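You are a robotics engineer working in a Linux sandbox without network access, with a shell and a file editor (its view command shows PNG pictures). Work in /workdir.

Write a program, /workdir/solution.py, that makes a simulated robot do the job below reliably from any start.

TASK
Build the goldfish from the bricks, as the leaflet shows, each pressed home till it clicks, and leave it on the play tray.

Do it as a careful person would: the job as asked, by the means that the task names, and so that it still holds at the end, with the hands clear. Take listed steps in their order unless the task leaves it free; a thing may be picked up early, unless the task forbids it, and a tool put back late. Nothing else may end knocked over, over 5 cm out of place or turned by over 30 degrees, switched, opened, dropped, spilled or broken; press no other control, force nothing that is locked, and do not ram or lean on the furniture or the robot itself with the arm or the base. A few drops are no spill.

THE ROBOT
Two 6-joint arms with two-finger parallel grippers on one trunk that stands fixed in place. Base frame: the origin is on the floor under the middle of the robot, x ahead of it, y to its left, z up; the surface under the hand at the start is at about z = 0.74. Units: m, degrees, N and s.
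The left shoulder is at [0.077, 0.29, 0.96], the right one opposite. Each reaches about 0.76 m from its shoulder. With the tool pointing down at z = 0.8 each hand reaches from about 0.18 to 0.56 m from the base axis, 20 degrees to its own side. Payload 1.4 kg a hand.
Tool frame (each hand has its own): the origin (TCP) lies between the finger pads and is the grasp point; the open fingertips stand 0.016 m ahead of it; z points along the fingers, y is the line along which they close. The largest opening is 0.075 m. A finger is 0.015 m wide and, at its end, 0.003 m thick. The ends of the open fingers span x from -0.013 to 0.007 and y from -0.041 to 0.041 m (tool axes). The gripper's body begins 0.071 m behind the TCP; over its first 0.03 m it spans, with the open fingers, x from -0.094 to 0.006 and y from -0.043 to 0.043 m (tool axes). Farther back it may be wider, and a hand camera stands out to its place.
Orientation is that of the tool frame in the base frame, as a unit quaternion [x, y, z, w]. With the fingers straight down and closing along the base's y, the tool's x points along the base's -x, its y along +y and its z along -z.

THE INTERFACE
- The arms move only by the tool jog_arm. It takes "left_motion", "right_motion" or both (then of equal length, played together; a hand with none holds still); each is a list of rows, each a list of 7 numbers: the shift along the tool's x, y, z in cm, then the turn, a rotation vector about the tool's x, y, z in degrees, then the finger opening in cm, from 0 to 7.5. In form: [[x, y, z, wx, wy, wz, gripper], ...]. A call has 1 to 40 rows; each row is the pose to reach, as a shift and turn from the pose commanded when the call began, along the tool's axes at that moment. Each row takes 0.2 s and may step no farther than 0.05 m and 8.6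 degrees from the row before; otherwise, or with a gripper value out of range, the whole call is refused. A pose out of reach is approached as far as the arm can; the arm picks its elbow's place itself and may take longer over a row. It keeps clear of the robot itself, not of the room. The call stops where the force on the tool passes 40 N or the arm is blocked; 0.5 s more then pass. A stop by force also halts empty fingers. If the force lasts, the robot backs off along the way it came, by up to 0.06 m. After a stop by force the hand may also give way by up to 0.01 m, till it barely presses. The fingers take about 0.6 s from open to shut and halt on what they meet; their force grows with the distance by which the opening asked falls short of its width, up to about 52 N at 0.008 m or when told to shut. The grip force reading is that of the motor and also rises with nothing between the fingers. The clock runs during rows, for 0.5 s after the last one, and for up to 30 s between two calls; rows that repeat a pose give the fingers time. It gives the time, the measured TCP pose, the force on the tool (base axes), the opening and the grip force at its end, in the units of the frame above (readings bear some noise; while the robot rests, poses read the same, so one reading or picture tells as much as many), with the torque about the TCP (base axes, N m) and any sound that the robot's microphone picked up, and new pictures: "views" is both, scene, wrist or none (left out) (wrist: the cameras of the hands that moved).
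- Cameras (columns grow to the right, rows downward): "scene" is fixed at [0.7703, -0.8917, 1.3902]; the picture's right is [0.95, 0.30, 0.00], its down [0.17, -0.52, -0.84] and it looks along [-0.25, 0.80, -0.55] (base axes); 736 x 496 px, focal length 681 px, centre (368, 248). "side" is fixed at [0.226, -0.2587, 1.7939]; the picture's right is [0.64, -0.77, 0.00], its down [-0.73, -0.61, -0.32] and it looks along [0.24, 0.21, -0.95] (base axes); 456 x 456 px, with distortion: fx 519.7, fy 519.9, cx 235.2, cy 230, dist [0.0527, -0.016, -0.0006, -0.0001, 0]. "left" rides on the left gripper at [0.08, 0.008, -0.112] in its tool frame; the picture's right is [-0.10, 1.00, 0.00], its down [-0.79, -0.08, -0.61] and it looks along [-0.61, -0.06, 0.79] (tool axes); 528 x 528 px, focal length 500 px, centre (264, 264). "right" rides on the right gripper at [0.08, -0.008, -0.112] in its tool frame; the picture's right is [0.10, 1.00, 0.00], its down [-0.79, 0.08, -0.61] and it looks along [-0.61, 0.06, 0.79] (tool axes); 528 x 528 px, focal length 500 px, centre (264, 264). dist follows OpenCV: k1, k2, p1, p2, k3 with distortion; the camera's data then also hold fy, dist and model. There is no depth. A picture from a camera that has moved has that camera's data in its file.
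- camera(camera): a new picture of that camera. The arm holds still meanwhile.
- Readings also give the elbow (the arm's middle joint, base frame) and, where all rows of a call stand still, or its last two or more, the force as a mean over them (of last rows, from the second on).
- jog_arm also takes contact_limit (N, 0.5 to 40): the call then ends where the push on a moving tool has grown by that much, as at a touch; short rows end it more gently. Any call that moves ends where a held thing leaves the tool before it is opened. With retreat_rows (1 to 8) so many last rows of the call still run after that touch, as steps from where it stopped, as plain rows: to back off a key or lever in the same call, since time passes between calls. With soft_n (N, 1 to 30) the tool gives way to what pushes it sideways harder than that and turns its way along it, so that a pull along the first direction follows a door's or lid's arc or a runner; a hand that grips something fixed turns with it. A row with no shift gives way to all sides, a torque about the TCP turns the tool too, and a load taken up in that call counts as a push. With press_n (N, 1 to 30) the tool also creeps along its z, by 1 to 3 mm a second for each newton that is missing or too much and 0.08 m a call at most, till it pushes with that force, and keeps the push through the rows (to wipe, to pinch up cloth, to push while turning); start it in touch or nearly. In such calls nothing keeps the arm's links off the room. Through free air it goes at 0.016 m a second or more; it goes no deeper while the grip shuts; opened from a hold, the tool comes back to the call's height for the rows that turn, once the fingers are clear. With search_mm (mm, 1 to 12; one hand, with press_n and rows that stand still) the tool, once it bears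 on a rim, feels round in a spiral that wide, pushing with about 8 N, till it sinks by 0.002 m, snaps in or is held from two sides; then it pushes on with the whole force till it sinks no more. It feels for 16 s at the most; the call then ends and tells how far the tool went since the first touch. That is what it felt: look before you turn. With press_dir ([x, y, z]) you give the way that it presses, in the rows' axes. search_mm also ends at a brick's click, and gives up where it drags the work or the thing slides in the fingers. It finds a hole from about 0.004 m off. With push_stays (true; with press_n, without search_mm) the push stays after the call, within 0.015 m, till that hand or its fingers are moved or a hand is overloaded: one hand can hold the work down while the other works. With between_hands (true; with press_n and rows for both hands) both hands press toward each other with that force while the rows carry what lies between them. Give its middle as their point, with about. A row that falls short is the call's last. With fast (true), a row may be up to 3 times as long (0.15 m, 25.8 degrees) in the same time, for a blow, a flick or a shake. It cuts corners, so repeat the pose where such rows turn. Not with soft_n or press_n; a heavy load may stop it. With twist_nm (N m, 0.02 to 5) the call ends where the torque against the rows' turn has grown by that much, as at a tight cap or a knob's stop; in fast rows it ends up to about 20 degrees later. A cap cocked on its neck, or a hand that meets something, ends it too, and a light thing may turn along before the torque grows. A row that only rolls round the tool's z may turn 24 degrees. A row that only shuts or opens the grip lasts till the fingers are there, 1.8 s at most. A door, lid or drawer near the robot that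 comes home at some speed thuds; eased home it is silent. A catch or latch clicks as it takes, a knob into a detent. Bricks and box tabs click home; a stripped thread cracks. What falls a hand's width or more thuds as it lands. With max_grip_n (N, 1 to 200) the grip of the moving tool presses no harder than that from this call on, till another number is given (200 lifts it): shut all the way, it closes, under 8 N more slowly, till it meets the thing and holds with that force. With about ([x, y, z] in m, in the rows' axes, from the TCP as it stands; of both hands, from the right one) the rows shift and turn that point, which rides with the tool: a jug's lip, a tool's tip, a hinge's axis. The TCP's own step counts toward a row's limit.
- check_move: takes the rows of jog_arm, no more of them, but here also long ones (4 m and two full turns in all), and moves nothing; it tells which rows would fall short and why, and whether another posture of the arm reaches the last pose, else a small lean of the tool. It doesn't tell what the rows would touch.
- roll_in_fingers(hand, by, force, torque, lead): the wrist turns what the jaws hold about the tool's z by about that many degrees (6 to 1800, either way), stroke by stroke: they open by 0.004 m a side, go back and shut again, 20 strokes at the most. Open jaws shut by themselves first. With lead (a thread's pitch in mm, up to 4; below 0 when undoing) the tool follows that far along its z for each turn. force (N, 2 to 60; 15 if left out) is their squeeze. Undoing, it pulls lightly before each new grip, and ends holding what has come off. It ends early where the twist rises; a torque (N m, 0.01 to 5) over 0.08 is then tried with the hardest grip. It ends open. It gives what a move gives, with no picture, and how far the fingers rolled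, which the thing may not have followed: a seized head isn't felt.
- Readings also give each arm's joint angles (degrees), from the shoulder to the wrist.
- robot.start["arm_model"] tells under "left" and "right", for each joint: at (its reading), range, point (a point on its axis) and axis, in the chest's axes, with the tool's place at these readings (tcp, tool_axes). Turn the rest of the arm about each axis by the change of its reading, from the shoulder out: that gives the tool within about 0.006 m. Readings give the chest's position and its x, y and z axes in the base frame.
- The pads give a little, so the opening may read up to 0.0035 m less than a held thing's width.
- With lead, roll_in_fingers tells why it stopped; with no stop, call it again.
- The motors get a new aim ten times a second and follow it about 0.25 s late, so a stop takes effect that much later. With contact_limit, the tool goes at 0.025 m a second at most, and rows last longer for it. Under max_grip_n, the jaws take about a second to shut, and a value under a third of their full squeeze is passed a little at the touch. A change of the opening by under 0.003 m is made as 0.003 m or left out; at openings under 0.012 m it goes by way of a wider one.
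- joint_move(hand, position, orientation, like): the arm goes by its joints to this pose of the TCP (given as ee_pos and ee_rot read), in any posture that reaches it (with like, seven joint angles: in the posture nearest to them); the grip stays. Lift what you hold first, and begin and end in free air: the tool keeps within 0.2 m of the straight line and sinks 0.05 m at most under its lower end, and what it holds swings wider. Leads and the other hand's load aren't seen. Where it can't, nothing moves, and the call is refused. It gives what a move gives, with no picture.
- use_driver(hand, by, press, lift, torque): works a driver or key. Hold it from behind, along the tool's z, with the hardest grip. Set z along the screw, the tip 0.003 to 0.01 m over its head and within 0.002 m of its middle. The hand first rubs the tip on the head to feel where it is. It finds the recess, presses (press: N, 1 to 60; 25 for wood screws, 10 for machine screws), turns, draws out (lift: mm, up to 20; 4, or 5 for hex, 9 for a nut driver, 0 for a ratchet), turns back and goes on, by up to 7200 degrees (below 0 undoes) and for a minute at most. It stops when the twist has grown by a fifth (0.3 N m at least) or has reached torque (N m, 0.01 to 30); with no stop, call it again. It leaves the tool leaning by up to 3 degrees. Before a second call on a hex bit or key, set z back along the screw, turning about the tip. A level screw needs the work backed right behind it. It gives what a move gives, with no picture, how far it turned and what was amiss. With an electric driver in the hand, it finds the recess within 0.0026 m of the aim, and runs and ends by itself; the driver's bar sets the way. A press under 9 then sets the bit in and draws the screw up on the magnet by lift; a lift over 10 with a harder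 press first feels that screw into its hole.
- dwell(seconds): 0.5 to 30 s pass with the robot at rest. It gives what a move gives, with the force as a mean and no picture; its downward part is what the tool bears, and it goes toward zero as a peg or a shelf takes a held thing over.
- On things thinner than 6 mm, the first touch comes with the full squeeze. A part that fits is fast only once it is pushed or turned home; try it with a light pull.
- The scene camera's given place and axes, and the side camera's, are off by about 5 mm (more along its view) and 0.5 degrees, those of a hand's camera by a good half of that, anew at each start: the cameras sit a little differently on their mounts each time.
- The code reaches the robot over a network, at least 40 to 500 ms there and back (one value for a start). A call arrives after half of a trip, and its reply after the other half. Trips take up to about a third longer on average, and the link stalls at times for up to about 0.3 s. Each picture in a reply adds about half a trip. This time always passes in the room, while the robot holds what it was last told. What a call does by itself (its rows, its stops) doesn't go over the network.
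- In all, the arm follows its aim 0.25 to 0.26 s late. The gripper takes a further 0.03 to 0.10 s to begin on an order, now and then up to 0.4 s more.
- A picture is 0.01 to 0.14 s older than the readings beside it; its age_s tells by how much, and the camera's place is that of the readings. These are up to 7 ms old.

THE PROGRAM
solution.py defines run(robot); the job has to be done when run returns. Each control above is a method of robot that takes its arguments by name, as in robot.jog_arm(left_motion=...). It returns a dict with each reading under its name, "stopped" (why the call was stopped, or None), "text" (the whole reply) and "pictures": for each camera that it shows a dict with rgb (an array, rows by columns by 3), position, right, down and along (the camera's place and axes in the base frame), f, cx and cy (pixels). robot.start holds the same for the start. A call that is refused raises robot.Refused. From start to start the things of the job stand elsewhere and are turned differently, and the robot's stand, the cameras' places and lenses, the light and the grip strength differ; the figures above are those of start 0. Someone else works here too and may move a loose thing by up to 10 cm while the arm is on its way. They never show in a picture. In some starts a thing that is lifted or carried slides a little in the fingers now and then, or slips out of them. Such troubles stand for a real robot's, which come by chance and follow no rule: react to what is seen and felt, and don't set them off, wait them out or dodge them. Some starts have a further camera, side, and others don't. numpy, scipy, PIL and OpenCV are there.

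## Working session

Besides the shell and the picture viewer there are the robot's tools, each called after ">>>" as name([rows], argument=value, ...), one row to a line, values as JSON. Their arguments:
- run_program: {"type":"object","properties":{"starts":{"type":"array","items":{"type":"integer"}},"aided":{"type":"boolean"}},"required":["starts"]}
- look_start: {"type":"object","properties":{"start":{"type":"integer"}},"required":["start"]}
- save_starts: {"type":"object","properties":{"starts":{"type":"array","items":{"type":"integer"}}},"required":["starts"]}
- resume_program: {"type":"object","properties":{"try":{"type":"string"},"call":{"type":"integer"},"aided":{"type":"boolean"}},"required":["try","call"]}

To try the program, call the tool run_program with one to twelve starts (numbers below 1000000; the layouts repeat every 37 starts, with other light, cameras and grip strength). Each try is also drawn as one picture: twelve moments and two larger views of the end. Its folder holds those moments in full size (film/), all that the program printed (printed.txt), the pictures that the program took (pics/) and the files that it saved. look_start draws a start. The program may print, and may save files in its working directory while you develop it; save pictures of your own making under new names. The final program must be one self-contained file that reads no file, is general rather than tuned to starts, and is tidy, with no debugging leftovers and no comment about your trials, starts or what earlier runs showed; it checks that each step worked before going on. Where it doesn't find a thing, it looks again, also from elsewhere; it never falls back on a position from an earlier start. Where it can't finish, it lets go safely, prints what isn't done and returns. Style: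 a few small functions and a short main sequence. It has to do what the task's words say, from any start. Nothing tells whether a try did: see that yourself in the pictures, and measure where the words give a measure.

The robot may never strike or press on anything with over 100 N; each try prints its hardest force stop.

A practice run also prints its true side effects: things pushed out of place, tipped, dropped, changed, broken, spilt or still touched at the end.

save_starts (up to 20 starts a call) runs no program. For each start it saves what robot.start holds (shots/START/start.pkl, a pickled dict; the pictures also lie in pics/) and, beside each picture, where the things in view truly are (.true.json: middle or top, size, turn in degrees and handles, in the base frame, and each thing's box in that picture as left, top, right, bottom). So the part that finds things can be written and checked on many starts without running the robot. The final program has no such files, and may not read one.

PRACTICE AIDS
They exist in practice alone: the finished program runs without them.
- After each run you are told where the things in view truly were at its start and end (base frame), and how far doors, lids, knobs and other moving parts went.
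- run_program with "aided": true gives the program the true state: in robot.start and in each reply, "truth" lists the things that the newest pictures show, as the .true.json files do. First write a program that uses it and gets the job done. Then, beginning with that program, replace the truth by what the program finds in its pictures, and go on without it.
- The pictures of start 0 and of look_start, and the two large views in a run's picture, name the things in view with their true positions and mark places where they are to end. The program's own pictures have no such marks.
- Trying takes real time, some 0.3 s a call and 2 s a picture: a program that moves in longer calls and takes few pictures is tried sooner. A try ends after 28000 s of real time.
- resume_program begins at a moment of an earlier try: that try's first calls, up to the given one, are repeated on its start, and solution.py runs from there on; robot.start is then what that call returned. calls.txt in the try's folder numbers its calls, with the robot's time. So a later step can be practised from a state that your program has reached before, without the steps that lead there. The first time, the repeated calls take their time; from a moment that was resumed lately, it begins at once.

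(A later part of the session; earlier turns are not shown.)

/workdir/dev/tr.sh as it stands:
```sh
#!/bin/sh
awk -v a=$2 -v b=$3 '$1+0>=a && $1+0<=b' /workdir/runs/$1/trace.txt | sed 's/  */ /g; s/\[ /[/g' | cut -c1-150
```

```bash
cd /workdir; cat src/h_seat.py src/z_main.py; cat dev/tap.py dev/trace.py dev/short.py dev/ed.py
```

```text
# ---------------------------------------------------------------- seating a brick

class Seating:
    """Brings the held brick onto its studs.

    The arm is exact only across its own plane. So the brick is lined up that way in the air, set on the studs
    a little short of its seat, and drawn along the plane until it sinks in.
    """

    def __init__(self, scene, arm, step):
        self.scene, self.arm, self.step = scene, arm, step
        self.centre, self.depth, self.aim, self.contact = step.studs.mean(0), 0.0003, 0.0, []
        self.span = norm(step.studs - self.centre, axis=1).max()
        self.over = step.shape.height * bool(step.away.any()) + 0.018
        self.force = 9 + 2.2 * len(step.studs)
        self.hardest = min(2 * self.force, 32)
        travel(scene, arm, self.tool_at(self.over * UP))
        arm.sounds = ''
        self.look()
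        self.away = (scene.base @ step.place)[:3, :3] @ step.away
        self.side = 1 if arm.axes()[0] @ self.away > 0 else -1

    def tool_at(self, shift):
        return frame(pos=shift) @ self.scene.base @ self.step.place @ inv(self.arm.load.pose)

    def look(self):
        """Finds the brick and its seat. A touch bends the arm, so the plate's pose is kept only from free air."""
        arm, scene, view = self.arm, self.scene, self.arm.view()
        base = see_model(scene, view, arm.carried(), [arm.tool() @ pose for pose in self.contact])
        self.brick = follow_load(arm, view, [(shape, base @ place) for shape, place in scene.built[1:]])
        self.seat, self.ray = base @ self.step.place, unit((self.brick - view.pose)[:3, 3])
        self.measure()
        self.contact = [inv(arm.tool()) @ base] * int(self.gap < STUD_HEIGHT + 0.001)
        scene.base = scene.base if self.contact else base

    def measure(self):
        """The brick against its seat: outward, across, up, the turn, and the gap at its lowest stud."""
        brick = frame(pos=self.depth * self.ray) @ self.brick
        self.point, self.turned = apply(brick, self.centre), yaw_of(inv(self.seat) @ brick)
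        self.out, self.across, self.up = self.arm.axes() @ (self.point - apply(self.seat, self.centre))
        self.gap = apply(inv(self.seat) @ brick, self.step.studs)[:, 2].min()

    def come_near(self):
        shift = 0.003 * self.away + 0.002 * self.side * self.arm.axes()[0]
        heights = [self.over - 0.004] * int(self.up > self.over - 0.008) + [0.01]
        self.arm.move(*[self.tool_at(shift + height * UP) for height in heights], look=True)
        self.look()

    def line_up(self):
        """In the air, nudges shoulder and wrist joints, each only if what it mainly governs is off."""
        for count in range(9):
            errors = np.array([self.up - 0.009, self.out - 0.0025 * self.side, self.across - self.aim, self.turned])
            fine = 0.00022 + 0.00003 * count
            off = np.abs(errors) > (0.0035, 0.0025 if self.step.away.any() else 0.006, fine,
                                    np.degrees(fine / (self.span + 1e-6)))
            off[0] &= errors[0] < 0
            if not off.any():
                return True
            rates, joints, turns = self.arm.rates(self.point), np.array([1, 3, 4, 5])[off], np.zeros(6)
            turns[joints] = np.linalg.solve(rates[np.ix_(np.array([2, 0, 1, 5])[off], joints)], -errors[off])
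            sides = np.where(self.arm.axes() @ self.away @ rates[:3] > 0, 1, -1)
            sides[1] = -1
            self.arm.nudge(turns, sides)
            self.look()
        return False

    def draw_in(self):
        """Sets the brick on the studs, draws it over its seat and presses where it seems to sink in."""
        self.arm.bear(self.point, (0.0018 * self.side - self.out, STUD_HEIGHT - 0.001 - self.up), (0, -3.5))
        way, pull, passes, before, tried = -self.side, 0.9, 0, np.inf, np.inf
        for _ in range(10):
            self.look()
            if np.hypot(self.out, self.across) > 0.0011 and abs(self.gap - STUD_HEIGHT) < 0.0015:
                # Resting on the studs, its height is known, which tells how far off it truly is from the camera.
                self.depth -= (self.gap - STUD_HEIGHT) / self.ray[2]
                self.measure()
            stuck, sunk = abs(self.out - before) < max(0.0003, abs(before) / 2), self.gap < STUD_HEIGHT - 0.0004
            close = abs(self.out) < (0.0011 if sunk else 0.0007 if stuck and pull > 1.5 else 0.0003)
            if close and abs(self.across) < 0.0011 and abs(self.out - tried) > 0.0002:
                if self.press_home():
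                    return True
                tried = self.out
            if way * self.out > 0.0007:
                way, passes = -way, passes + 1
            if abs(self.across - self.aim) > 0.0007 or self.gap > STUD_HEIGHT + 0.0018 or passes > 1 or pull > 3:
                return False
            before, pull = self.out, pull + 0.45 * stuck
            self.arm.bear(self.point, (way * max(0.0003 - way * self.out, 0.0003), 0), (way * pull, -4))
        return False

    def press_home(self):
        """Presses, and harder as long as the brick is on its way down; tells whether it is home."""
        for count in range(4):
            force, self.force = self.force, min(self.force + 4, self.hardest)
            self.arm.press(self.seat @ inv(self.brick) @ frame(pos=-self.depth * self.ray) @ self.arm.tool(),
                           self.point, force)
            self.look()
            home = self.up < (0.0013 if 'click' in self.arm.sounds else 0.0007 if count > 1 else -1)
            if home or self.gap > STUD_HEIGHT - 0.0009:
                break
        self.arm.relax()
        return home

    def back_off(self):
        """Lifts the brick off the studs; tells whether it came free."""
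        self.arm.move(raised(self.arm.tool(), max(0.014 - self.up, 0.003)), look=True)
        self.look()
        return not self.contact

    def finish(self):
        """Tells whether the brick is home; if it isn't, it sticks on its studs part of the way down."""
        for self.aim in (0, 0, 0, 0.0004, -0.0004, 0.0008, -0.0008):
            self.come_near()
            if self.line_up() and self.draw_in():
                return True
            if not self.back_off():
                self.arm.move(self.tool_at(self.up * UP), look=True)
                self.look()
                return any(self.press_home() for _ in range(3))
        raise Trouble(f"the {self.step.shape.name} didn't go onto its studs")


# ---------------------------------------------------------------- the job

PATIENCE = 12


def fetch(job, step):
    """Picks up the step's brick with a grip that suits its seat, moving it elsewhere first if need be."""
    scene = job.scene
    bricks = [brick for brick in scene.loose if brick.shape is step.shape]
    if not bricks:
        raise Trouble(f"no loose {step.shape.name} is to be seen")
    brick = min(bricks, key=lambda brick: direct_costs(step, brick.pose, scene.base).min())
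    for _ in range(3):
        route = direct_route(scene, step, brick, brick.pose)
        if route:
            step.costs[step.grips.index(route[1])] += 0.5
            return take(job, brick, route, lambda tool: step.suits(tool, route[1].width))
        route, stop = detour(scene, step, brick)
        brick = put_down(scene, take(job, brick, route), stop)
    raise Trouble(f"the {step.shape.name} can't be brought to its seat")


def add_brick(job, step):
    scene = job.scene
    arm = fetch(job, step)
    step.home = Seating(scene, arm, step).finish()
    scene.built.append((step.shape, step.place))
    let_go(scene, arm)
    scene.base = see_model(scene, arm.view())


def recover(job):
    """After a setback: frees the hand, and finds the model and the loose bricks anew."""
    scene, arm = job.scene, job.arm
    near = arm.tool()[:3, 3]
    if arm.load and arm.width() > 0.004:
        arm.move(raised(arm.tool(), 0.03))
    else:
        let_go(scene, arm)
    locate_model(job, arm.hand)
    if arm.load:
        put_down(scene, arm, parking_place(scene, arm))
    if len(scene.loose) < len(job.left_to_do()):
        survey(job, [step.shape for step in job.left_to_do()], near)
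    shift_plate(job)


def run(robot):
    job, setbacks, upset = Job(robot), 0, False
    while job.left_to_do() and setbacks < PATIENCE:
        try:
            if not all(arm.levelled for arm in job.arms.values()):
                prepare(job)
                survey(job, [step.shape for step in job.steps])
                shift_plate(job)
            elif upset:
                recover(job)
            add_brick(job, job.left_to_do()[0])
            setbacks, upset = 0, False
        except (Trouble, robot.Refused) as trouble:
            print(f"Setback: {trouble}")
            setbacks, upset = setbacks + 1, True
    travel(job.scene, job.arm, resting(job.arm.hand), look=False)


import pickle, time, traceback
class Tap:
    """dev only: records every call"""
    def __init__(s, robot):
        s._r, s.start, s.Refused, s.t0 = robot, robot.start, robot.Refused, time.time()
        s.log = [('start', {}, s.slim(robot.start), 0, 0)]; s.notes = []
    def slim(s, r):
        return {**r, 'pictures': {k: {a: b for a, b in p.items() if a != 'rgb'} for k, p in (r.get('pictures') or {}).items()}}
    def __getattr__(s, name):
        def call(**kw):
            t = time.time(); r = getattr(s._r, name)(**kw); s.log.append((name, kw, s.slim(r), t - s.t0, time.time() - t)); return r
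        return call
    def note(s, *a): s.notes.append((len(s.log) - 1,) + a)
    def save(s):
        pickle.dump((s.log, s.notes), open('log.pkl', 'wb'))
        print('real time', round(time.time() - s.t0), 'in calls', round(sum(l[4] for l in s.log)), 'calls', len(s.log), 'pictures', sum(len(l[2]['pictures']) for l in s.log), 'clock', s.log[-1][2].get('clock'))
np.set_printoptions(precision=2, suppress=True, linewidth=170)
def mm(T): 
    e = untwist(T); return np.r_[e[:3] * 1000, np.degrees(e[3:])]
def extra(r): return [l for l in r['text'].split('\n') if not l.startswith(('left_', 'right_', 'chest', 'clock', 'left joints', 'right joints'))], r['stopped']
import sys as _sys, copy as _copy
_G = globals(); _R = {}
def say(*a): print(len(_R['r'].log) - 1, *a, flush=True, file=_R['f'])
def _wrap(owner, name, after=None, before=None):
    f = owner[name] if isinstance(owner, dict) else getattr(owner, name)
    def g(*a, **k):
        if before: before(*a, **k)
        try: r = f(*a, **k)
        except Trouble as e:
            if not getattr(e, 'told', 0): e.told = 1; say('TROUBLE in', name, e)
            raise
        if after: after(r, *a, **k)
        return r
    if isinstance(owner, dict): owner[name] = g
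    else: setattr(owner, name, g)
def xy(p): return None if p is None else np.r_[p[:3, 3] * 1000, yaw_of(p), lean_of(p)].round(1)
def _state(job):
    sc = job.scene; sh = [s for s, _ in LEAFLET]
    if sc is None: return None
    return dict(tray=sc.tray, base=sc.base, built=len(sc.built), loose=[(sh.index(b.shape), b.pose, b.score) for b in sc.loose], hand=job.arm and job.arm.hand,
                arms={h: dict(error=a.error, mount=a.mount, command=a.command, opening=a.opening, levelled=a.levelled, load=a.load and (sh.index(a.load.shape), a.load.pose, a.load.score)) for h, a in job.arms.items()})
def _note(tag): _R['r'].note(tag, _state(_R['job']))
_wrap(Job, '__init__', lambda r, job, robot: _R.update(job=job))
_wrap(Arm, 'view', lambda r, a: _note('view'))
_wrap(Arm, 'play', lambda r, a, *x, **k: extra(a.reply)[0] and say('   ', extra(a.reply)[0]))
_wrap(Arm, 'level', lambda r, a, *x: say('level', a.hand, mm(frame(a.error))[3:], xy(r)))
_wrap(_G, 'fit', lambda r, *a, **k: _R.update(merit=round(r[1], 2)))
_wrap(_G, 'calibrate', lambda r, *a: say('mount', mm(r[0]), round(r[1], 2)))
_wrap(_G, 'find_tray', lambda r, *a: say('tray', xy(r[0]), round(r[1], 2)))
_wrap(_G, 'find_model', lambda r, *a: say('find_model', xy(r[0]), round(r[1], 2)))
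_wrap(_G, 'note_bricks', lambda r, job, *a, **k: say('noted', job.arm.hand, len(job.scene.loose), 'of', len(job.left_to_do()), [(b.shape.name, round(float(b.score), 2)) for b in job.scene.loose if b.score < .68]))
_wrap(_G, 'see_brick', lambda r, sc, v, b, pose, wide: say('  see', b.shape.name, mm(inv(pose) @ r), _R['merit']))
_wrap(_G, 'see_model'); _wrap(_G, 'see_load', lambda r, a, *x: say('    load', mm(inv(_R['lp']) @ a.load.pose), round(a.load.score, 2)), lambda a, *x: _R.update(lp=a.load.pose)); _wrap(_G, 'recover', None, lambda j: (_note('recover'), say('RECOVER'))); _wrap(_G, 'fetch'); _wrap(_G, 'travel')
_wrap(_G, 'straddle', lambda r, sc, a, grip, *x: say('  straddled', mm(inv(grip.pose) @ inv(r) @ a.tool())))
_wrap(_G, 'take', lambda a, job, b, route, *x: say('  held', mm(route[1].pose @ a.load.pose), round(a.load.score, 2), a.width()),
      lambda job, b, route, *x: say(' take', b.shape.name, route[0], 'yaw', round(yaw_of(route[1].pose @ flat(0, 0, 0, 90)) - 90), 'tilt', route[1].tilt, 'tip', route[1].tip * 1000, 'at', xy(route[2])))
_wrap(_G, 'put_down', None, lambda sc, a, pose, *x: say(' put_down', xy(pose)))
_wrap(_G, 'shift_plate', lambda r, job: say('plate', xy(job.scene.base)))
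_wrap(_G, 'add_brick', lambda r, job, st: say('DONE', len(job.scene.built) - 1, 'merit', round(job.scene.merit, 2), 'clock', job.arm.reply['clock'], 'real', round(time.time() - _R['r'].t0)),
      lambda job, st: (_note('step'), say('STEP', len(job.scene.built), st.shape.name)))
def _look(r, s, *a, **k):
    say('   ', _sys._getframe(2).f_code.co_name[:7].ljust(7), np.array([s.out * 1e3, s.across * 1e3, s.up * 1e3, s.gap * 1e3, s.turned, lean_of(inv(s.seat) @ s.brick)]), 'd', round(s.depth * 1e3, 2), 'm', round(s.arm.load.score, 2), round(s.scene.merit, 2), 'F', (s.arm.reply.get(s.arm.hand + '_mean force') or s.arm.value('ft_force'))[2])
_wrap(Seating, 'look', _look)
_wrap(Seating, 'come_near', None, lambda s: say('  attempt aim', s.aim * 1e3, 'away', s.arm.axes() @ s.away, 'side', s.side, 'q', s.arm.joints().round()))
_run = run
def run(robot):
    robot = _R['r'] = Tap(robot); _R['f'] = open('trace.txt', 'w')
    try: _run(robot)
    except Exception: traceback.print_exc(file=_sys.stdout)
    finally: robot.save(); print('BUILT', _R['job'].scene and len(_R['job'].scene.built) - 1)
PATIENCE = 3
def sub(path, old, new):
    path='/workdir/'+path; s=open(path).read(); assert s.count(old)==1,(path,old,s.count(old)); open(path,'w').write(s.replace(old,new))
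def cut(path, a, b, new):
    path='/workdir/'+path; s=open(path).read(); i=s.index(a); j=s.index(b,i) if b else len(s); open(path,'w').write(s[:i]+new+s[j:])
```

```bash
cd /workdir; cat dev/sumr.py dev/ts.sh dev/show.py dev/common.py; python dev/sumr.py 016
```

```text
import sys,glob,re
for d in sorted(glob.glob(f'/workdir/runs/{sys.argv[1]}*')):
    L=open(d+'/trace.txt').read().split('\n'); out=[]; att=0; c0=None; tr=[]
    for l in L:
        w=l.split()
        if len(w)<2: continue
        if w[1]=='STEP' and c0 is None: c0=int(w[0])
        if w[1]=='attempt': att+=1
        if w[1]=='TROUBLE': tr.append(f'{w[0]}:'+' '.join(w[3:])[:70])
        if w[1]=='DONE': out.append(f'{w[2]}@{c0}:{int(w[0])-c0}'+'*'*(att-1)); att=0; c0=None
    print(d.split('/')[-1],' '.join(out)); print('    ',' | '.join(tr))
#!/bin/sh
# seating lines only; runs of line_up shortened to the last
/workdir/dev/tr.sh $1 $2 $3 | grep -v ' see \|stops so far\|straddled' | sed 's/ m 0\.[0-9]* 0\.[0-9]*//' | awk '{ if ($2=="line_up") {n++; l=$0} else { if (n) print l, "x" n; n=0; print } }' | cut -c1-105
"""show.py run:call[:k] ... draws the refitted model and the load"""
from common import *
import solution as S
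from solution import *
t=[]; Rs={}
args=[a for a in sys.argv[1:] if ':' in a]; plain='-p' in sys.argv; crop='-c' in sys.argv
for arg in args:
    run,calls=arg.split(':'); R=Rs.get(run) or Rs.setdefault(run,load_run(run))
    for i in map(int,calls.split(',')):
        try: v,sc,a=replay(R,i)
        except IndexError:
            c=list(R[0][i][2]['pictures'])[0]; v=View(R[2](i,c)); v.rgb=cv2.resize(v.rgb,(528,400)) if c=='scene' else v.rgb; sc=None
        items=[]
        if not plain and sc:
            p,me=fit_model(v,colour_masks(v,sc.tray),sc.built,sc.base,a.carried())
            items=[(sc.built,p,(255,255,0),a.carried())]*(me>0)+[(alone(s),q,(0,255,0)) for s,q in a.carried()]
        im=draw(v,items,(132,90,396,290) if crop else (0,0,528,400),2 if crop else 1,1.4)
        t.append(cv2.putText(im,f'{run[-3:]}:{i}',(4,16),0,.5,(255,255,255),1))
sheet(t,3 if len(t)>4 or len(t)==3 else 2)
import sys; sys.path.insert(0,'/workdir/dev')
import pickle, json, glob, os, time, cv2, numpy as np
np.set_printoptions(precision=2, suppress=True, linewidth=190)
NAMES={'blue base plate':'blue 6x10 plate','light blue two-by-three brick':'light blue 2x3 brick','green round brick':'green 2x2 round brick','white two-by-four building plate':'white 2x4 plate','green round plate':'green 2x2 round plate','orange two-by-four brick':'orange 2x4 brick','orange two-by-three brick':'orange 2x3 brick','yellow two-by-four building plate':'yellow 2x4 plate','orange two-by-three building plate':'orange 2x3 plate','orange two-by-four building plate':'orange 2x4 plate','orange two-by-two brick':'orange 2x2 brick','orange two-by-two sloped brick':'orange 2x2 sloped brick','red two-by-two sloped brick':'red 2x2 sloped brick','white one-by-two brick':'white 1x2 brick','black round brick':'black 1x1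 round brick'}
def start(s): return pickle.load(open(f'/workdir/shots/{s}/start.pkl','rb'))
def truth(s):
    T={}
    for f in glob.glob(f'/workdir/shots/{s}/pics/*.true.json'):
        for t in json.load(open(f))['things']: T[NAMES.get(t['name'],t['name'])]=t
    return T
SHOTS=sorted(int(d) for d in os.listdir('/workdir/shots'))
def sheet(tiles,n,path='/workdir/dev/v.png'):
    tiles=list(tiles); tiles+=[tiles[0]*0]*(-len(tiles)%n)
    cv2.imwrite(path,np.vstack([np.hstack(tiles[i:i+n]) for i in range(0,len(tiles),n)])[...,::-1])
def load_run(d):
    """log, notes and a function that gives call i's picture of a camera"""
    d=glob.glob(f'/workdir/runs/{d}')[0]
    log,notes=pickle.load(open(d+'/log.pkl','rb')); index={}
    for f in sorted(glob.glob(d+'/pics/*.json')):
        j=json.load(open(f))
        if 'position' in j: index[(f.split('_')[-1][:-5],tuple(j['position']),j.get('age_s'))]=f[:-5]+'.png'
    def pic(i,c):
        p=dict(log[i][2]['pictures'][c]); p['rgb']=cv2.imread(index[(c,tuple(p['position']),p.get('age_s'))])[...,::-1]; return p
    return log,notes,pic
def replay(d,i):
    """view, scene and load (shape, world pose) as they were when call i's picture was first looked at"""
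    import solution as S
    log,notes,pic=load_run(d) if isinstance(d,str) else d
    st=[n for n in notes if n[0]==i and n[1]=='view'][0][2]; h=st['hand']; A=st['arms'][h]
    class R: start=log[i][2]
    a=S.Arm(R,h); a.error,a.mount=A['error'],A['mount']; a.reply={**log[i][2],'pictures':{h:pic(i,h)}}
    sc=S.Scene(st['tray'],st['base']); sc.built=S.alone(S.BASE)+S.LEAFLET[:st['built']-1]; sc.loose=[S.Brick(S.LEAFLET[k][0],p,s) for k,p,s in st['loose']]
    a.load=A['load'] and S.Brick(S.LEAFLET[A['load'][0]][0],*A['load'][1:])
    return a.view(),sc,a
def draw(v,items,box=None,k=2,gain=1):
    """items: (parts, pose, colour[, others])"""
    import solution as S
    x0,y0,x1,y1=box or (0,0,528,400)
    im=cv2.resize(np.uint8(255*(v.rgb[y0:y1,x0:x1]/255)**(1/gain)),None,fx=k,fy=k,interpolation=cv2.INTER_CUBIC)
    for parts,pose,col,*o in items:
        e=S.visible_edges(v,parts,pose,*o)
        for p in ((v.show(S.apply(pose,e[:,:3]))-(x0,y0)+.5)*k-.5).round().astype(int):
            if 0<=p[0]<im.shape[1] and 0<=p[1]<im.shape[0]: im[p[1],p[0]]=col
    return im
016_start370 1@16:15 2@31:24 3@55:15 4@70:18 5@88:29 6@117:19 7@136:22* 8@158:55*** 9@213:30 10@243:17 11@260:21 12@281:28 13@309:26* 14@335:34*
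     446:add_brick the black 1x1 round brick didn't go onto its studs | 456:take the black 1x1 round brick wasn't gripped squarely | 467:straddle the fingers didn't get round the brick
016_start371 1@26:15 2@41:13 3@54:15 4@69:28 5@97:25 6@122:19* 7@141:19 8@160:35* 9@195:111******** 10@306:17 11@323:13 12@336:46* 13@382:39 14@421:35
     201:see_model the base plate isn't where it was | 274:add_brick the orange 2x3 plate didn't go onto its studs | 393:see_brick the white 1x2 brick isn't where it was | 473:take the black 1x1 round brick wasn't gripped squarely | 481:take the black 1x1 round brick wasn't gripped squarely | 502:see_model the base plate isn't where it was
016_start373 1@18:18 2@36:41** 3@77:21 4@98:17 5@115:15 6@130:16 7@146:14 8@160:36 9@196:22 10@218:15 11@233:23 12@256:21 13@277:52*** 14@329:20
     58:see_model the base plate isn't where it was | 168:straddle the fingers didn't get round the brick | 350:see_brick the black 1x1 round brick isn't where it was | 357:take the black 1x1 round brick wasn't gripped squarely | 365:take the black 1x1 round brick wasn't gripped squarely
016_start375 1@28:18 2@46:156***********
     115:see_model the base plate isn't where it was | 202:fetch the green 2x2 round plate can't be brought to its seat | 209:see_model the base plate isn't where it was | 227:see_model the base plate isn't where it was
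016_start378 1@14:15 2@29:18 3@47:15 4@62:16 5@78:17 6@95:18 7@113:18 8@131:15 9@146:17 10@163:13 11@176:21* 12@197:19 13@216:14 14@230:13
     248:play the left arm was stopped: stopped in row 2 (left hand): the force | 257:take the black 1x1 round brick wasn't gripped squarely | 274:fetch no loose black 1x1 round brick is to be seen
016_start383 1@19:29* 2@48:37 3@85:14 4@99:16 5@115:19 6@134:31 7@165:25* 8@190:23 9@213:28 10@241:16 11@257:17 12@274:29 13@303:25 14@328:33* 15@361:23 16@384:38* 17@422:19
     49:see_brick the light blue 2x3 brick isn't where it was | 365:take the black 1x1 round brick wasn't gripped squarely
016_start390 1@16:18 2@34:25 3@59:14 4@73:26 5@99:23 6@122:17 7@139:48***** 8@187:30 9@217:34 10@251:18 11@269:15 12@284:42* 13@326:18 14@344:31* 15@375:19* 16@394:28 17@422:25
     101:see_brick the orange 2x4 brick isn't where it was | 226:see_brick the orange 2x3 plate isn't where it was
016_start399 1@13:12 2@25:23 3@48:13 4@61:15 5@76:15 6@91:17 7@108:59*******
     148:add_brick the yellow 2x4 plate didn't go onto its studs | 167:fetch the orange 2x4 plate can't be brought to its seat | 170:fetch the orange 2x4 plate can't be brought to its seat | 173:fetch the orange 2x4 plate can't be brought to its seat
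```

```bash
cd /workdir; grep -v "load \[" runs/016_start383/trace.txt | sed 's/  */ /g' | cut -c1-120 | sed -n 1,170p
```

```text
0 mount [ 80.72 7.66 -111.47 -28.61 -31.27 91.82] 0.81
2 mount [ 80.68 7.74 -111.54 -28.56 -31.27 91.82] 0.88
2 mount [ 79.69 -7.94 -109.04 -30.59 -27.74 81.16] 0.87
4 mount [ 79.78 -7.72 -109.12 -30.54 -27.86 81.15] 0.84
5 tray [556. -16. 744. -86. 0.] 0.74
5 find_model [487.3 -27. 749.3 95.1 0.7] 0.49
6 find_model [481.6 -34.7 746.9 95.3 1.1] 0.71
6 level left [-0.08 1.13 -0.15] [479.7 -32.8 745.6 95.1 0. ]
8 find_model [480.2 -12.6 747.7 98.2 3.3] 0.58
8 level right [-2.04 2.54 -2.99] [481.9 -20.6 742.7 95.1 0. ]
9 noted right 2 of 17 [('light blue 2x3 brick', 0.68)]
10 noted right 8 of 17 [('light blue 2x3 brick', 0.68)]
11 noted right 15 of 17 [('light blue 2x3 brick', 0.68), ('orange 2x4 brick', 0.6), ('white 2x4 plate', 0.56)]
12 noted right 15 of 17 [('orange 2x4 brick', 0.6), ('white 2x4 plate', 0.56)]
14 noted left 16 of 17 []
15 noted left 16 of 17 []
17 noted right 16 of 17 []
19 noted left 17 of 17 []
19 plate [481.9 -20.6 744. 95.1 0. ]
19 STEP 1 green 2x2 round brick
19 take green 2x2 round brick right yaw 30 tilt 9 tip [0. 0. 7.94] at [ 461.2 -167.6 743.4 -84. 0.8]
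21 see green 2x2 round brick [-2.99 -3.33 1.53 -0.87 -0.01 -0.92] 0.6
22 see green 2x2 round brick [-1.03 -0.35 0.13 0.69 0.78 0.49] 0.58
22 straddled [-0.96 -1.23 -0.43 0.36 0.16 0.68]
24 held [-0.67 -0.48 -0.1 0.06 -0.2 0.46] 0.6 0.0306
25 __init_ [ 0.49 -1.37 17.16 17.05 0.17 0.62] d 0.3 m 0.6 0.62 F -0.8
25 attempt aim 0.0 away [0. 0. 0.] side -1 q [ 30. 54. 67. 57. 11. -98.]
26 come_ne [-6.61 0.25 4.69 4.6 -0.28 1.09] d 0.3 m 0.59 0.64 F 0.4
27 line_up [-5.99 1.22 5.79 5.74 -0.21 0.89] d 0.3 m 0.59 0.64 F 0.3
28 line_up [-5.95 0.55 5.69 5.62 -0.21 0.84] d 0.3 m 0.59 0.64 F -0.4
29 line_up [-5.58 1.24 6.8 6.75 -0.15 0.82] d 0.3 m 0.59 0.64 F 0.2
30 line_up [-5.86 0.47 6.56 6.49 -0.22 0.88] d 0.3 m 0.58 0.65 F 0.5
31 line_up [-6.39 0.46 6.17 6.11 -0.14 0.89] d 0.3 m 0.59 0.64 F -0.3
32 line_up [-6.52 0.54 6.01 5.94 -0.17 0.97] d 0.3 m 0.59 0.64 F -1.2
33 line_up [-6.52 0.45 6.01 5.94 -0.16 0.96] d 0.3 m 0.59 0.64 F -0.2
34 line_up [-7.51 0.65 5.16 5.08 -0.15 1.15] d 0.3 m 0.59 0.64 F -0.3
35 line_up [-7.56 0.45 5.91 5.84 -0.15 1.01] d 0.3 m 0.59 0.65 F 1.2
36 back_of [-8.5 0.43 9.98 9.82 -0.21 1.53] d 0.3 m 0.59 0.65 F -1.3
36 attempt aim 0.0 away [0. 0. 0.] side -1 q [ 30. 53. 71. 56. 11. -97.]
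37 come_ne [-4.65 1.82 7.8 7.78 0.13 0.53] d 0.3 m 0.59 0.64 F 0.9
38 line_up [-5.38 0.48 6.59 6.57 0.05 0.54] d 0.3 m 0.58 0.64 F 0.1
39 line_up [-7.78 0.26 4.63 4.55 -0.01 0.99] d 0.3 m 0.59 0.64 F 0.6
40 line_up [-8.09 0.94 5.19 5.17 0.07 0.81] d 0.3 m 0.59 0.65 F -0.4
41 line_up [-8.4 -0.28 5.77 5.73 0.13 0.82] d 0.3 m 0.59 0.64 F 0.3
42 draw_in [-1.7 -0.32 4.11 3.97 0.01 0.79] d 0.3 m 0.59 0.63 F 3.5
43 draw_in [-1.68 -0.36 4.19 3.97 -0.04 1.23] d 0.26 m 0.6 0.63 F 5.0
44 draw_in [-0.02 0.18 3.03 2.77 0.26 1.35] d 0.23 m 0.61 0.62 F 2.1
45 ['heard: click']
45 press_h [-0.02 0.14 -0.13 -0.21 0.11 0.42] d 0.23 m 0.6 0.62 F 19.5
48 DONE 1 merit 0.63 clock 154.5 real 215
48 STEP 2 light blue 2x3 brick
48 take light blue 2x3 brick right yaw -90 tilt 42 tip [ 0. 0. 11.01] at [632.4 -3.8 745. 93.2 0.7]
49 TROUBLE in see_brick the light blue 2x3 brick isn't where it was
49 RECOVER
52 find_model [481.8 -22.9 747.8 95.1 0.8] 0.58
52 level right [-1.31 2.71 -2.97] [480. -21.1 747.2 95.1 0. ]
53 noted right 16 of 16 []
53 plate [480. -21.1 744. 95.1 0. ]
53 STEP 2 light blue 2x3 brick
53 take light blue 2x3 brick right yaw -90 tilt 30 tip [ 0. 0. 10.] at [611.3 -63.8 750.5 92. 1.5]
54 see light blue 2x3 brick [ 0.94 4.01 0.24 1.39 0.52 -0.22] 0.52
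55 see light blue 2x3 brick [-1.2 -0.83 -0.53 -0.09 -0.05 -0.15] 0.56
56 see light blue 2x3 brick [-0.35 0.27 -0.43 0.07 0.11 -0.16] 0.56
56 straddled [ 0.51 -1.89 2.17 -1.03 0.04 0.71]
58 held [-0.35 0.98 2.58 -0.37 1.28 0.13] 0.57 0.0469
58 put_down [ 471.4 -151. 744. -174.9 0. ]
62 see light blue 2x3 brick [-1.42 0.17 0.92 -0.65 1.69 0.3 ] 0.52
62 take light blue 2x3 brick right yaw 0 tilt 9 tip [0. 0. 7.94] at [ 471.6 -149.9 744. 5.4 0. ]
63 see light blue 2x3 brick [-3.25 -2.73 1.71 0.04 -0.44 0.49] 0.6
64 see light blue 2x3 brick [ 0.05 -2.23 -0.72 -0.01 0.31 -0.31] 0.55
65 see light blue 2x3 brick [ 0.13 -0.53 0.07 -0.28 -0.08 -0.03] 0.56
65 straddled [ 0.91 -2.62 1.07 -0.02 0.45 0.03]
67 held [ 0.71 -0.07 1.05 0.03 -0.15 0.09] 0.54 0.0306
68 __init_ [-3.13 -1.48 17.7 17.43 0.18 1.11] d 0.3 m 0.53 0.65 F 1.5
68 attempt aim 0.0 away [0. 0. 0.] side -1 q [ 35. 61. 54. 58. 10. -62.]
69 come_ne [-5.82 1. 4.32 4.17 -0.16 1.05] d 0.3 m 0.53 0.64 F 1.4
70 line_up [-4.64 1.3 6.83 6.77 -0.14 0.76] d 0.3 m 0.53 0.65 F 0.2
71 line_up [-4.7 0.31 7.05 6.95 -0.25 0.67] d 0.3 m 0.54 0.64 F 0.0
72 line_up [-5.58 0.51 6.44 6.32 -0.21 0.86] d 0.3 m 0.54 0.64 F 0.3
73 line_up [-5.35 0.96 6.54 6.44 -0.21 0.86] d 0.3 m 0.54 0.64 F -0.3
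74 line_up [-4.79 0.72 6.19 6.12 -0.22 0.7 ] d 0.3 m 0.53 0.64 F 0.3
75 line_up [-6.08 1.07 4.92 4.83 -0.14 0.93] d 0.3 m 0.53 0.64 F 0.5
76 line_up [-5.55 0.73 6.27 6.2 -0.16 0.79] d 0.3 m 0.54 0.64 F -0.1
77 line_up [-6.58 0.07 5.62 5.49 -0.27 0.9 ] d 0.3 m 0.54 0.64 F -0.2
78 draw_in [-2.04 0.05 4.3 4.08 -0.24 1. ] d 0.3 m 0.54 0.64 F 3.8
79 draw_in [-0.99 0.09 4.36 4.05 -0.25 1.33] d 0.4 m 0.54 0.65 F 3.8
80 draw_in [-0.91 0.07 4.36 4.04 -0.22 1.33] d 0.4 m 0.53 0.64 F 3.9
81 draw_in [ 0.04 0.02 3.11 2.77 -0.21 1.38] d 0.4 m 0.54 0.64 F 3.4
82 ['heard: click']
82 press_h [-0. -0.01 -0.14 -0.29 0.07 0.51] d 0.4 m 0.52 0.64 F 22.1
85 DONE 2 merit 0.64 clock 245.4 real 381
85 STEP 3 green 2x2 round plate
85 take green 2x2 round plate right yaw 0 tilt 9 tip [0. 0. 2.14] at [ 531.7 -169.8 744.2 6.3 1.1]
86 see green 2x2 round plate [-6.58 3.99 1.12 0.85 0.63 -0.8 ] 0.6
87 see green 2x2 round plate [-1.67 3.24 -0.55 -0.07 0.13 0.53] 0.58
88 see green 2x2 round plate [-0.04 -0.34 0.31 -0.04 0.11 0.15] 0.56
88 straddled [ 0.73 0.9 -0.55 -0.06 -0.26 0.33]
90 held [ 1.22 -0.04 -0.34 -0. 0.03 0.05] 0.58 0.0308
91 __init_ [-2.26 0.53 12.17 12.07 -0.02 0.86] d 0.3 m 0.58 0.61 F -1.2
91 attempt aim 0.0 away [0. 0. 0.] side -1 q [ 29. 53. 68. 54. 11. -68.]
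92 come_ne [-4.51 -0.03 6.16 6.11 -0.01 0.63] d 0.3 m 0.56 0.61 F -0.3
93 draw_in [-3.03 -0.07 3.89 3.73 0.02 1. ] d 0.3 m 0.55 0.61 F 2.5
94 draw_in [-1.76 -0.34 4.2 3.95 0.08 1.48] d -0.06 m 0.55 0.61 F 7.3
95 draw_in [0.09 0.23 2.91 2.61 0.28 1.54] d -0.14 m 0.56 0.61 F 3.7
96 ['heard: click']
96 press_h [ 0.05 0.3 -0.14 -0.21 0.27 0.37] d -0.14 m 0.56 0.61 F 18.2
99 DONE 3 merit 0.6 clock 277.7 real 452
99 STEP 4 white 2x4 plate
99 take white 2x4 plate left yaw -180 tilt 16 tip [ 8. -0. 2.85] at [491.7 232.6 745.5 97.1 0.6]
101 see white 2x4 plate [ 0.34 0.44 -1.29 0.51 -0.09 -0.07] 0.67
102 see white 2x4 plate [ 0.69 -0.25 -0.16 -0.11 -0.01 -0.01] 0.62
102 straddled [-0.17 -1.24 -1.29 -0.39 0.77 0.11]
104 held [-0.8 0.01 -0.77 0.13 0.67 -0.03] 0.61 0.0306
105 __init_ [-4.78 14.71 27.18 26.76 -0.13 1.87] d 0.3 m 0.61 0.71 F -0.7
105 attempt aim 0.0 away [-0.66 0.75 -0.01] side -1 q [-36. 62. 47. 60. -10. 48.]
106 come_ne [-4.73 0.83 8.83 8.79 -0.33 0.17] d 0.3 m 0.62 0.71 F 0.1
107 line_up [-4.72 -0.31 8.91 8.81 -0.42 0.38] d 0.3 m 0.61 0.72 F -0.1
108 line_up [-4.7 0.25 8.88 8.83 -0.39 0.26] d 0.3 m 0.61 0.72 F 0.5
109 draw_in [-1.89 0.22 4.04 4. -0.38 0.22] d 0.3 m 0.61 0.72 F 3.4
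110 draw_in [-1.33 0.21 4.1 4.01 -0.41 0.38] d 0.3 m 0.62 0.71 F 3.9
111 draw_in [ 0.26 -0.23 2.85 2.77 -0.12 0.37] d 0.31 m 0.62 0.71 F 3.0
112 ['heard: click']
112 press_h [ 0.16 -0.33 -0.27 -0.31 -0.1 0.16] d 0.31 m 0.61 0.71 F 21.0
115 DONE 4 merit 0.7 clock 318.6 real 530
115 STEP 5 orange 2x4 brick
115 take orange 2x4 brick left yaw -180 tilt 23 tip [ 8. -0. 9.34] at [552. 237.6 744.7 95.3 0.6]
116 see orange 2x4 brick [ 3.14 -0.63 0.64 0.02 0.25 0.44] 0.68
117 see orange 2x4 brick [ 0.61 0.9 -2.92 0.31 -0.06 -0.01] 0.7
118 see orange 2x4 brick [-0.43 -0.88 2.18 0.02 0.09 -0.2 ] 0.69
118 straddled [-0.36 -1.38 2.15 -0.41 0.53 0.35]
120 held [0.89 0.09 3.52 0.66 0.55 0.06] 0.71 0.0308
121 __init_ [ 2.3 2.8 19.11 18.96 0.22 0.56] d 0.3 m 0.69 0.71 F -0.1
121 attempt aim 0.0 away [0. 0. 0.] side -1 q [-38. 63. 45. 54. -16. 45.]
122 come_ne [-4.05 -0.27 4.35 4.11 -0.06 0.54] d 0.3 m 0.69 0.72 F 0.4
123 line_up [-4.18 -0.5 4.12 3.91 -0.06 0.51] d 0.3 m 0.69 0.73 F 0.7
124 line_up [-4.43 0.49 4.18 3.95 0.06 0.52] d 0.3 m 0.69 0.72 F 0.0
125 line_up [-5.14 0.17 4.81 4.59 0.02 0.52] d 0.3 m 0.7 0.73 F -0.4
126 line_up [-5.06 0.13 6.07 5.87 0.02 0.47] d 0.3 m 0.7 0.73 F -0.5
127 draw_in [-3.99 0.11 4.31 3.92 0. 0.86] d 0.3 m 0.7 0.72 F 2.6
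128 draw_in [-0.94 0.2 4.39 3.98 -0.06 0.95] d 0.17 m 0.7 0.72 F 3.0
129 draw_in [-0.95 0.19 4.39 3.97 -0.04 0.96] d 0.17 m 0.7 0.72 F 2.8
130 draw_in [ 0.44 -0.47 3.12 2.73 -0.05 0.88] d 0.17 m 0.7 0.72 F 6.0
131 ['heard: click']
131 press_h [ 0.29 -0.45 -0.37 -0.52 -0.07 0.36] d 0.17 m 0.68 0.72 F 26.2
134 DONE 5 merit 0.7 clock 359.1 real 626
134 STEP 6 orange 2x3 brick
134 take orange 2x3 brick right yaw -270 tilt 16 tip [0. 0. 8.65] at [ 592.4 -233.8 751.7 -83.3 1.7]
136 see orange 2x3 brick [-3.23 -0.72 -5.87 -0.06 1.01 0.83] 0.6
137 see orange 2x3 brick [ 1.51 -0.71 0.46 0.09 -0.11 -0.56] 0.57
138 see orange 2x3 brick [ 0.52 -0.19 -0.15 -0.07 -0.07 -0.05] 0.59
138 straddled [-0.19 -1.6 -0.97 -0.6 0.06 0.16]
140 held [ 0.15 0.98 0.2 0.05 -0.73 0.25] 0.6 0.0467
140 put_down [ 516.1 -170.1 744. -115.5 0. ]
144 see orange 2x3 brick [ 0.48 0.79 1.47 0.32 -0.32 -0.2 ] 0.61
144 take orange 2x3 brick right yaw 0 tilt 16 tip [-8. 0. 8.65] at [ 515.7 -171.5 744. 64.4 0. ]
145 see orange 2x3 brick [ 4.78 -2.67 2.32 -0.78 -0.69 -0.11] 0.59
146 see orange 2x3 brick [ 1.1 2.53 -0.94 -0.04 0.12 0.16] 0.62
147 see orange 2x3 brick [-0.04 0.43 0.08 0.1 -0.07 0.17] 0.63
147 straddled [-1.18 1.5 0.98 -0.9 0.71 0.13]
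149 held [-0.68 -0.06 0.79 -0.72 -1.07 0.35] 0.62 0.0308
150 find_model [481.3 -15.5 746.2 94.4 1.3] 0.63
150 __init_ [-11.36 -9.14 37.09 36.98 0.13 2.19] d 0.3 m 0.59 0.63 F 0.6
150 attempt aim 0.0 away [0.49 0.87 0.02] side 1 q [ 33. 56. 53. 63. 15. -63.]
151 come_ne [ 2.79 5.01 10.49 10.31 0.34 0.48] d 0.3 m 0.57 0.64 F 1.0
152 line_up [ 3.75 0.35 12.28 12. 0.25 1.1 ] d 0.3 m 0.54 0.65 F -0.4
153 line_up [ 3.65 -0.33 13.02 12.71 0.25 1.31] d 0.3 m 0.54 0.64 F 0.2
154 line_up [ 3.17 -0.69 12.19 11.87 0.41 1.41] d 0.3 m 0.54 0.64 F 0.1
155 line_up [ 1.45 0.25 10.57 10.34 0.32 1.31] d 0.3 m 0.53 0.63 F -0.4
156 draw_in [1.31 0.47 3.39 3.13 0.27 1.35] d 0.3 m 0.54 0.64 F 3.9
157 draw_in [ 0.9 -0.37 4.26 4.05 0.26 1.28] d -0.97 m 0.54 0.64 F 5.8
```

```bash
cd /workdir; cat dev/tr.sh; dev/ts.sh 016_start399 108 175; echo; dev/ts.sh 016_start390 139 187
```

```text
#!/bin/sh
awk -v a=$2 -v b=$3 '$1+0>=a && $1+0<=b' /workdir/runs/$1/trace.txt | sed 's/  */ /g; s/\[ /[/g' | cut -c1-150
108 DONE 6 merit 0.59 clock 318.3 real 505
108 STEP 7 yellow 2x4 plate
108 take yellow 2x4 plate right yaw -90 tilt 16 tip [0. 0. 2.85] at [476.9 -205. 741.4 86.1 0.7]
112 load [0.14 -0.29 0.07 0.48 0.15 -0.19] 0.55
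112 held [-0.01 -0.92 -1.07 0.66 0.16 -0.05] 0.55 0.0626
113 __init_ [0.61 -1.85 21.16 21.07 -0.35 0.59] d 0.3 F -0.9
113 attempt aim 0.0 away [0. 0. 0.] side -1 q [37. 54. 58. 56. 15. -48.]
114 come_ne [-2.95 0.19 11.75 11.68 -0.07 0.25] d 0.3 F 1.5
115 draw_in [6.06 12.47 3.5 3.36 0. 0.44] d 0.3 F 4.5
116 back_of [-5.12 -0.42 11.94 11.74 0.01 0.87] d -0.65 F -0.8
116 attempt aim 0.0 away [0. 0. 0.] side -1 q [37. 55. 59. 56. 15. -48.]
117 come_ne [-3.52 -0.39 8.17 8.07 0.02 0.38] d -0.65 F 0.6
118 line_up [-3.33 -0.13 8.66 8.58 0.05 0.34] d -0.65 F -0.1 x1
119 draw_in [-0.78 -0.02 4. 3.98 0.07 0.07] d -0.65 F 5.4
120 draw_in [9.62 12.18 4.04 3.96 0.09 0.22] d -0.65 F 3.7
121 back_of [-1.52 -0.13 12.1 11.96 0.08 0.69] d -0.71 F -0.1
121 attempt aim 0.0 away [0. 0. 0.] side -1 q [37. 55. 57. 57. 15. -48.]
122 come_ne [4.24 12.11 4.47 4.19 0.09 1.01] d -0.71 F 2.7
124 line_up [-3.91 0.22 7.17 7.07 0.11 0.4 ] d -0.71 F 1.1 x2
125 draw_in [10.35 12.11 3.31 3.28 0.2 0.27] d -0.71 F 2.7
126 back_of [2.22 -0.94 9.7 9.6 0.28 0.59] d -1.79 F -1.2
126 attempt aim 0.4 away [0. 0. 0.] side -1 q [37. 56. 57. 56. 15. -48.]
127 come_ne [4.42 11.34 5.71 5.44 -0.04 1.07] d -1.79 F -0.2
130 line_up [-3.19 0.57 7.84 7.73 0.01 0.49] d -1.79 F -0.5 x3
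131 draw_in [8.78 12.84 4.84 4.72 -0.04 0.4 ] d -1.79 F 7.4
132 back_of [-4.33 1.26 8.61 8.42 -0.04 0.96] d -0.71 F -0.5
132 attempt aim -0.4 away [0. 0. 0.] side -1 q [37. 54. 61. 55. 15. -48.]
133 come_ne [4.92 11.68 4.88 4.67 -0.24 0.88] d -0.71 F -0.6
136 line_up [-3.26 -0.71 11.58 11.52 -0.26 0.23] d -0.71 F -0.4 x3
137 draw_in [6.69 11.54 4.13 4.04 -0.32 0.17] d -0.71 F 5.0
138 back_of [-5.63 -0.6 11.09 10.92 -0.3 0.76] d -0.64 F -1.5
138 attempt aim 0.8 away [0. 0. 0.] side -1 q [37. 53. 61. 55. 15. -48.]
139 come_ne [-3.65 0.25 11.22 11.15 0.07 0.31] d -0.64 F 0.4
141 line_up [-4.56 0.87 11.2 11.07 0.06 0.58] d -0.64 F -0.8 x2
142 draw_in [8.76 13.1 4.17 4.05 0.03 0.57] d -0.64 F 4.9
143 back_of [-2.56 0.93 11.93 11.71 -0. 1.08] d -0.57 F -0.6
143 attempt aim -0.8 away [0. 0. 0.] side -1 q [37. 55. 59. 57. 15. -48.]
144 come_ne [-4.14 -0.24 7.94 7.84 -0.06 0.42] d -0.57 F 0.4
146 line_up [-4.02 -0.67 8.97 8.87 -0.11 0.43] d -0.57 F 0.6 x2
147 draw_in [9.21 11.47 3.94 3.89 -0.08 0.42] d -0.57 F 3.3
148 back_of [5.22 11.38 5.82 5.5 -0.06 1.3 ] d -0.73 F -1.6
148 TROUBLE in add_brick the yellow 2x4 plate didn't go onto its studs
148 RECOVER
150 find_model [452.9 15.8 744.1 87. 0.2] 0.61
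150 level right [-2.03 0.77 -0.23] [453.1 15.3 744.2 87. 0. ]
150 put_down [457.7 -111.2 744. 180. 0. ]
151 load [0.04 -0.35 0.11 -1.28 -0.16 0.08] 0.53
154 plate [453.1 15.3 744. 87. 0. ]
154 STEP 7 yellow 2x4 plate
154 take yellow 2x4 plate right yaw -90 tilt 9 tip [0. 0. 2.14] at [456.8 -112.3 744. 179.8 0. ]
158 load [2.08 0.31 0.48 -0.48 -0.09 -0.16] 0.57
158 held [-0.03 -1.36 0.04 0.59 -0.34 -0.16] 0.57 0.0626
159 __init_ [1.71 -0.55 20.06 19.92 0.6 0.78] d 0.3 F 1.5
159 attempt aim 0.0 away [0. 0. 0.] side -1 q [39. 59. 49. 64. 9. -47.]
160 come_ne [-3.14 -0.46 9.5 9.42 0.3 0.32] d 0.3 F 0.5
161 line_up [-3.34 0.01 8.77 8.68 0.3 0.33] d 0.3 F -0.8 x1
162 draw_in [-0.63 0.1 3.85 3.82 0.28 0.14] d 0.3 F 3.8
163 draw_in [0.19 0.25 2.59 2.55 0.26 0.2 ] d 0.3 F 2.7
164 ['heard: click']
164 press_h [11.05 12.06 -0.45 -0.39 0.28 0.14] d 0.3 F 19.2
167 DONE 7 merit 0.57 clock 458.5 real 804
167 STEP 8 orange 2x4 plate
167 TROUBLE in fetch the orange 2x4 plate can't be brought to its seat
167 RECOVER
170 find_model [453.4 13.3 743.6 86.7 0. ] 0.61
170 level right [-2.02 0.75 -0.23] [453.4 13.3 743.6 86.7 0. ]
170 plate [453.4 13.3 744. 86.7 0. ]
170 STEP 8 orange 2x4 plate
170 TROUBLE in fetch the orange 2x4 plate can't be brought to its seat
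170 RECOVER
173 find_model [453.5 12.9 743.1 86.7 0.1] 0.61
173 level right [-1.95 0.71 -0.23] [453.5 13.1 743. 86.7 0. ]
173 plate [453.5 13.1 744. 86.7 0. ]
173 STEP 8 orange 2x4 plate
173 TROUBLE in fetch the orange 2x4 plate can't be brought to its seat

139 DONE 6 merit 0.61 clock 403.9 real 719
139 STEP 7 yellow 2x4 plate
139 take yellow 2x4 plate right yaw -90 tilt 9 tip [0. 0. 2.14] at [412. -287. 739.9 70.8 0.2]
144 load [-0.36 -0.49 -0.18 0.67 0.03 -0.01] 0.53
144 held [-0.13 -0.39 -0.53 1.56 0.64 0.04] 0.53 0.0627
145 __init_ [0.21 0.18 19.85 19.79 0. 0.35] d 0.3 F -1.0
145 attempt aim 0.0 away [0. 0. 0.] side -1 q [31. 50. 66. 59. 6. -45.]
146 come_ne [-4.15 -0.6 9.85 9.77 -0.07 0.42] d 0.3 F 0.6
150 line_up [-6.38 0.02 8.35 8.19 0.01 0.77] d 0.3 F -0.2 x4
151 draw_in [9.2 10.62 3.69 3.36 -0.02 1. ] d 0.3 F 2.8
152 back_of [-4.68 -0.47 9.71 9.39 -0. 1.67] d -0.55 F -0.7
152 attempt aim 0.0 away [0. 0. 0.] side -1 q [31. 51. 66. 59. 6. -45.]
153 come_ne [6.77 10.15 6.81 6.46 0. 0.96] d -0.55 F -0.2
155 line_up [-5. -0.04 8.85 8.74 -0.09 0.55] d -0.55 F -0.1 x2
156 draw_in [10.1 10.6 4.28 3.99 -0.11 0.73] d -0.55 F 2.7
157 back_of [-4.48 0.1 8.81 8.51 -0.11 1.53] d -0.57 F -1.6
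157 attempt aim 0.0 away [0. 0. 0.] side -1 q [31. 51. 67. 59. 6. -45.]
158 come_ne [6.6 10.11 5.6 5.31 -0.14 0.92] d -0.57 F -1.0
161 line_up [-1.31 0.1 6.14 6.07 -0.12 0.44] d -0.57 F 0.7 x3
162 draw_in [9.84 10.72 4.19 4.02 -0.2 0.39] d -0.57 F 5.6
163 back_of [-5.07 0.05 8.32 8.21 -0.17 0.66] d -0.54 F -0.6
163 attempt aim 0.4 away [0. 0. 0.] side -1 q [31. 50. 69. 57. 6. -45.]
164 come_ne [-1.74 -0.95 9.93 9.93 -0.05 0.05] d -0.54 F -0.7
166 line_up [-1.81 0.66 9.86 9.78 0.08 0.39] d -0.54 F 0.7 x2
167 draw_in [8.97 11.27 4.23 4.03 0.06 0.36] d -0.54 F 7.9
168 back_of [5.57 11.2 7.83 7.48 0.07 1. ] d -0.49 F -1.9
168 attempt aim -0.4 away [0. 0. 0.] side -1 q [31. 50. 69. 57. 6. -45.]
169 come_ne [-16.87 -10.17 5.48 5.42 -0.02 1.07] d -0.49 F -1.2
170 line_up [-1.85 -0.52 13.14 12.49 0.53 4.19] d -0.49 F 1.0 x1
171 draw_in [8.64 10.35 4.66 3.89 0.49 4.08] d -0.49 F 7.0
172 back_of [4.73 10.6 7.03 6.24 0.56 3.66] d -0.65 F -1.5
172 attempt aim 0.8 away [0. 0. 0.] side -1 q [30. 47. 75. 52. 9. -46.]
173 come_ne [-14.65 -10.83 6.72 6.82 -0.05 0.11] d -0.65 F -0.5
178 line_up [-3.68 1.08 6.18 5.42 0.61 4.65] d -0.65 F 0.6 x5
179 draw_in [-1.47 1.1 4.8 4.01 0.61 4.8 ] d -0.65 F 4.9
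180 draw_in [-1.23 1.07 4.79 4.01 0.59 4.77] d -0.63 F 3.4
181 draw_in [-0.17 -0.04 3.78 3.02 -0.02 4.9 ] d -0.61 F 2.3
182 press_h [11.87 10.76 0.29 0.17 -0.1 0.65] d -0.61 F 18.0
183 press_h [12.06 11.03 0.27 -0.07 -0.25 2.59] d -0.61 F 22.4
184 ['heard: click']
184 load [-0.03 0.83 0.61 3.24 0.2 -0.12] 0.55
184 press_h [11.46 10.47 0.37 0.38 -0.32 0.61] d -0.61 F 26.2
187 DONE 7 merit 0.58 clock 522.5 real 1003
187 STEP 8 orange 2x4 plate
187 take orange 2x4 plate left yaw -90 tilt 42 tip [0. 0. 5.21] at [693.6 127.3 744.6 71.1 1.3]
```

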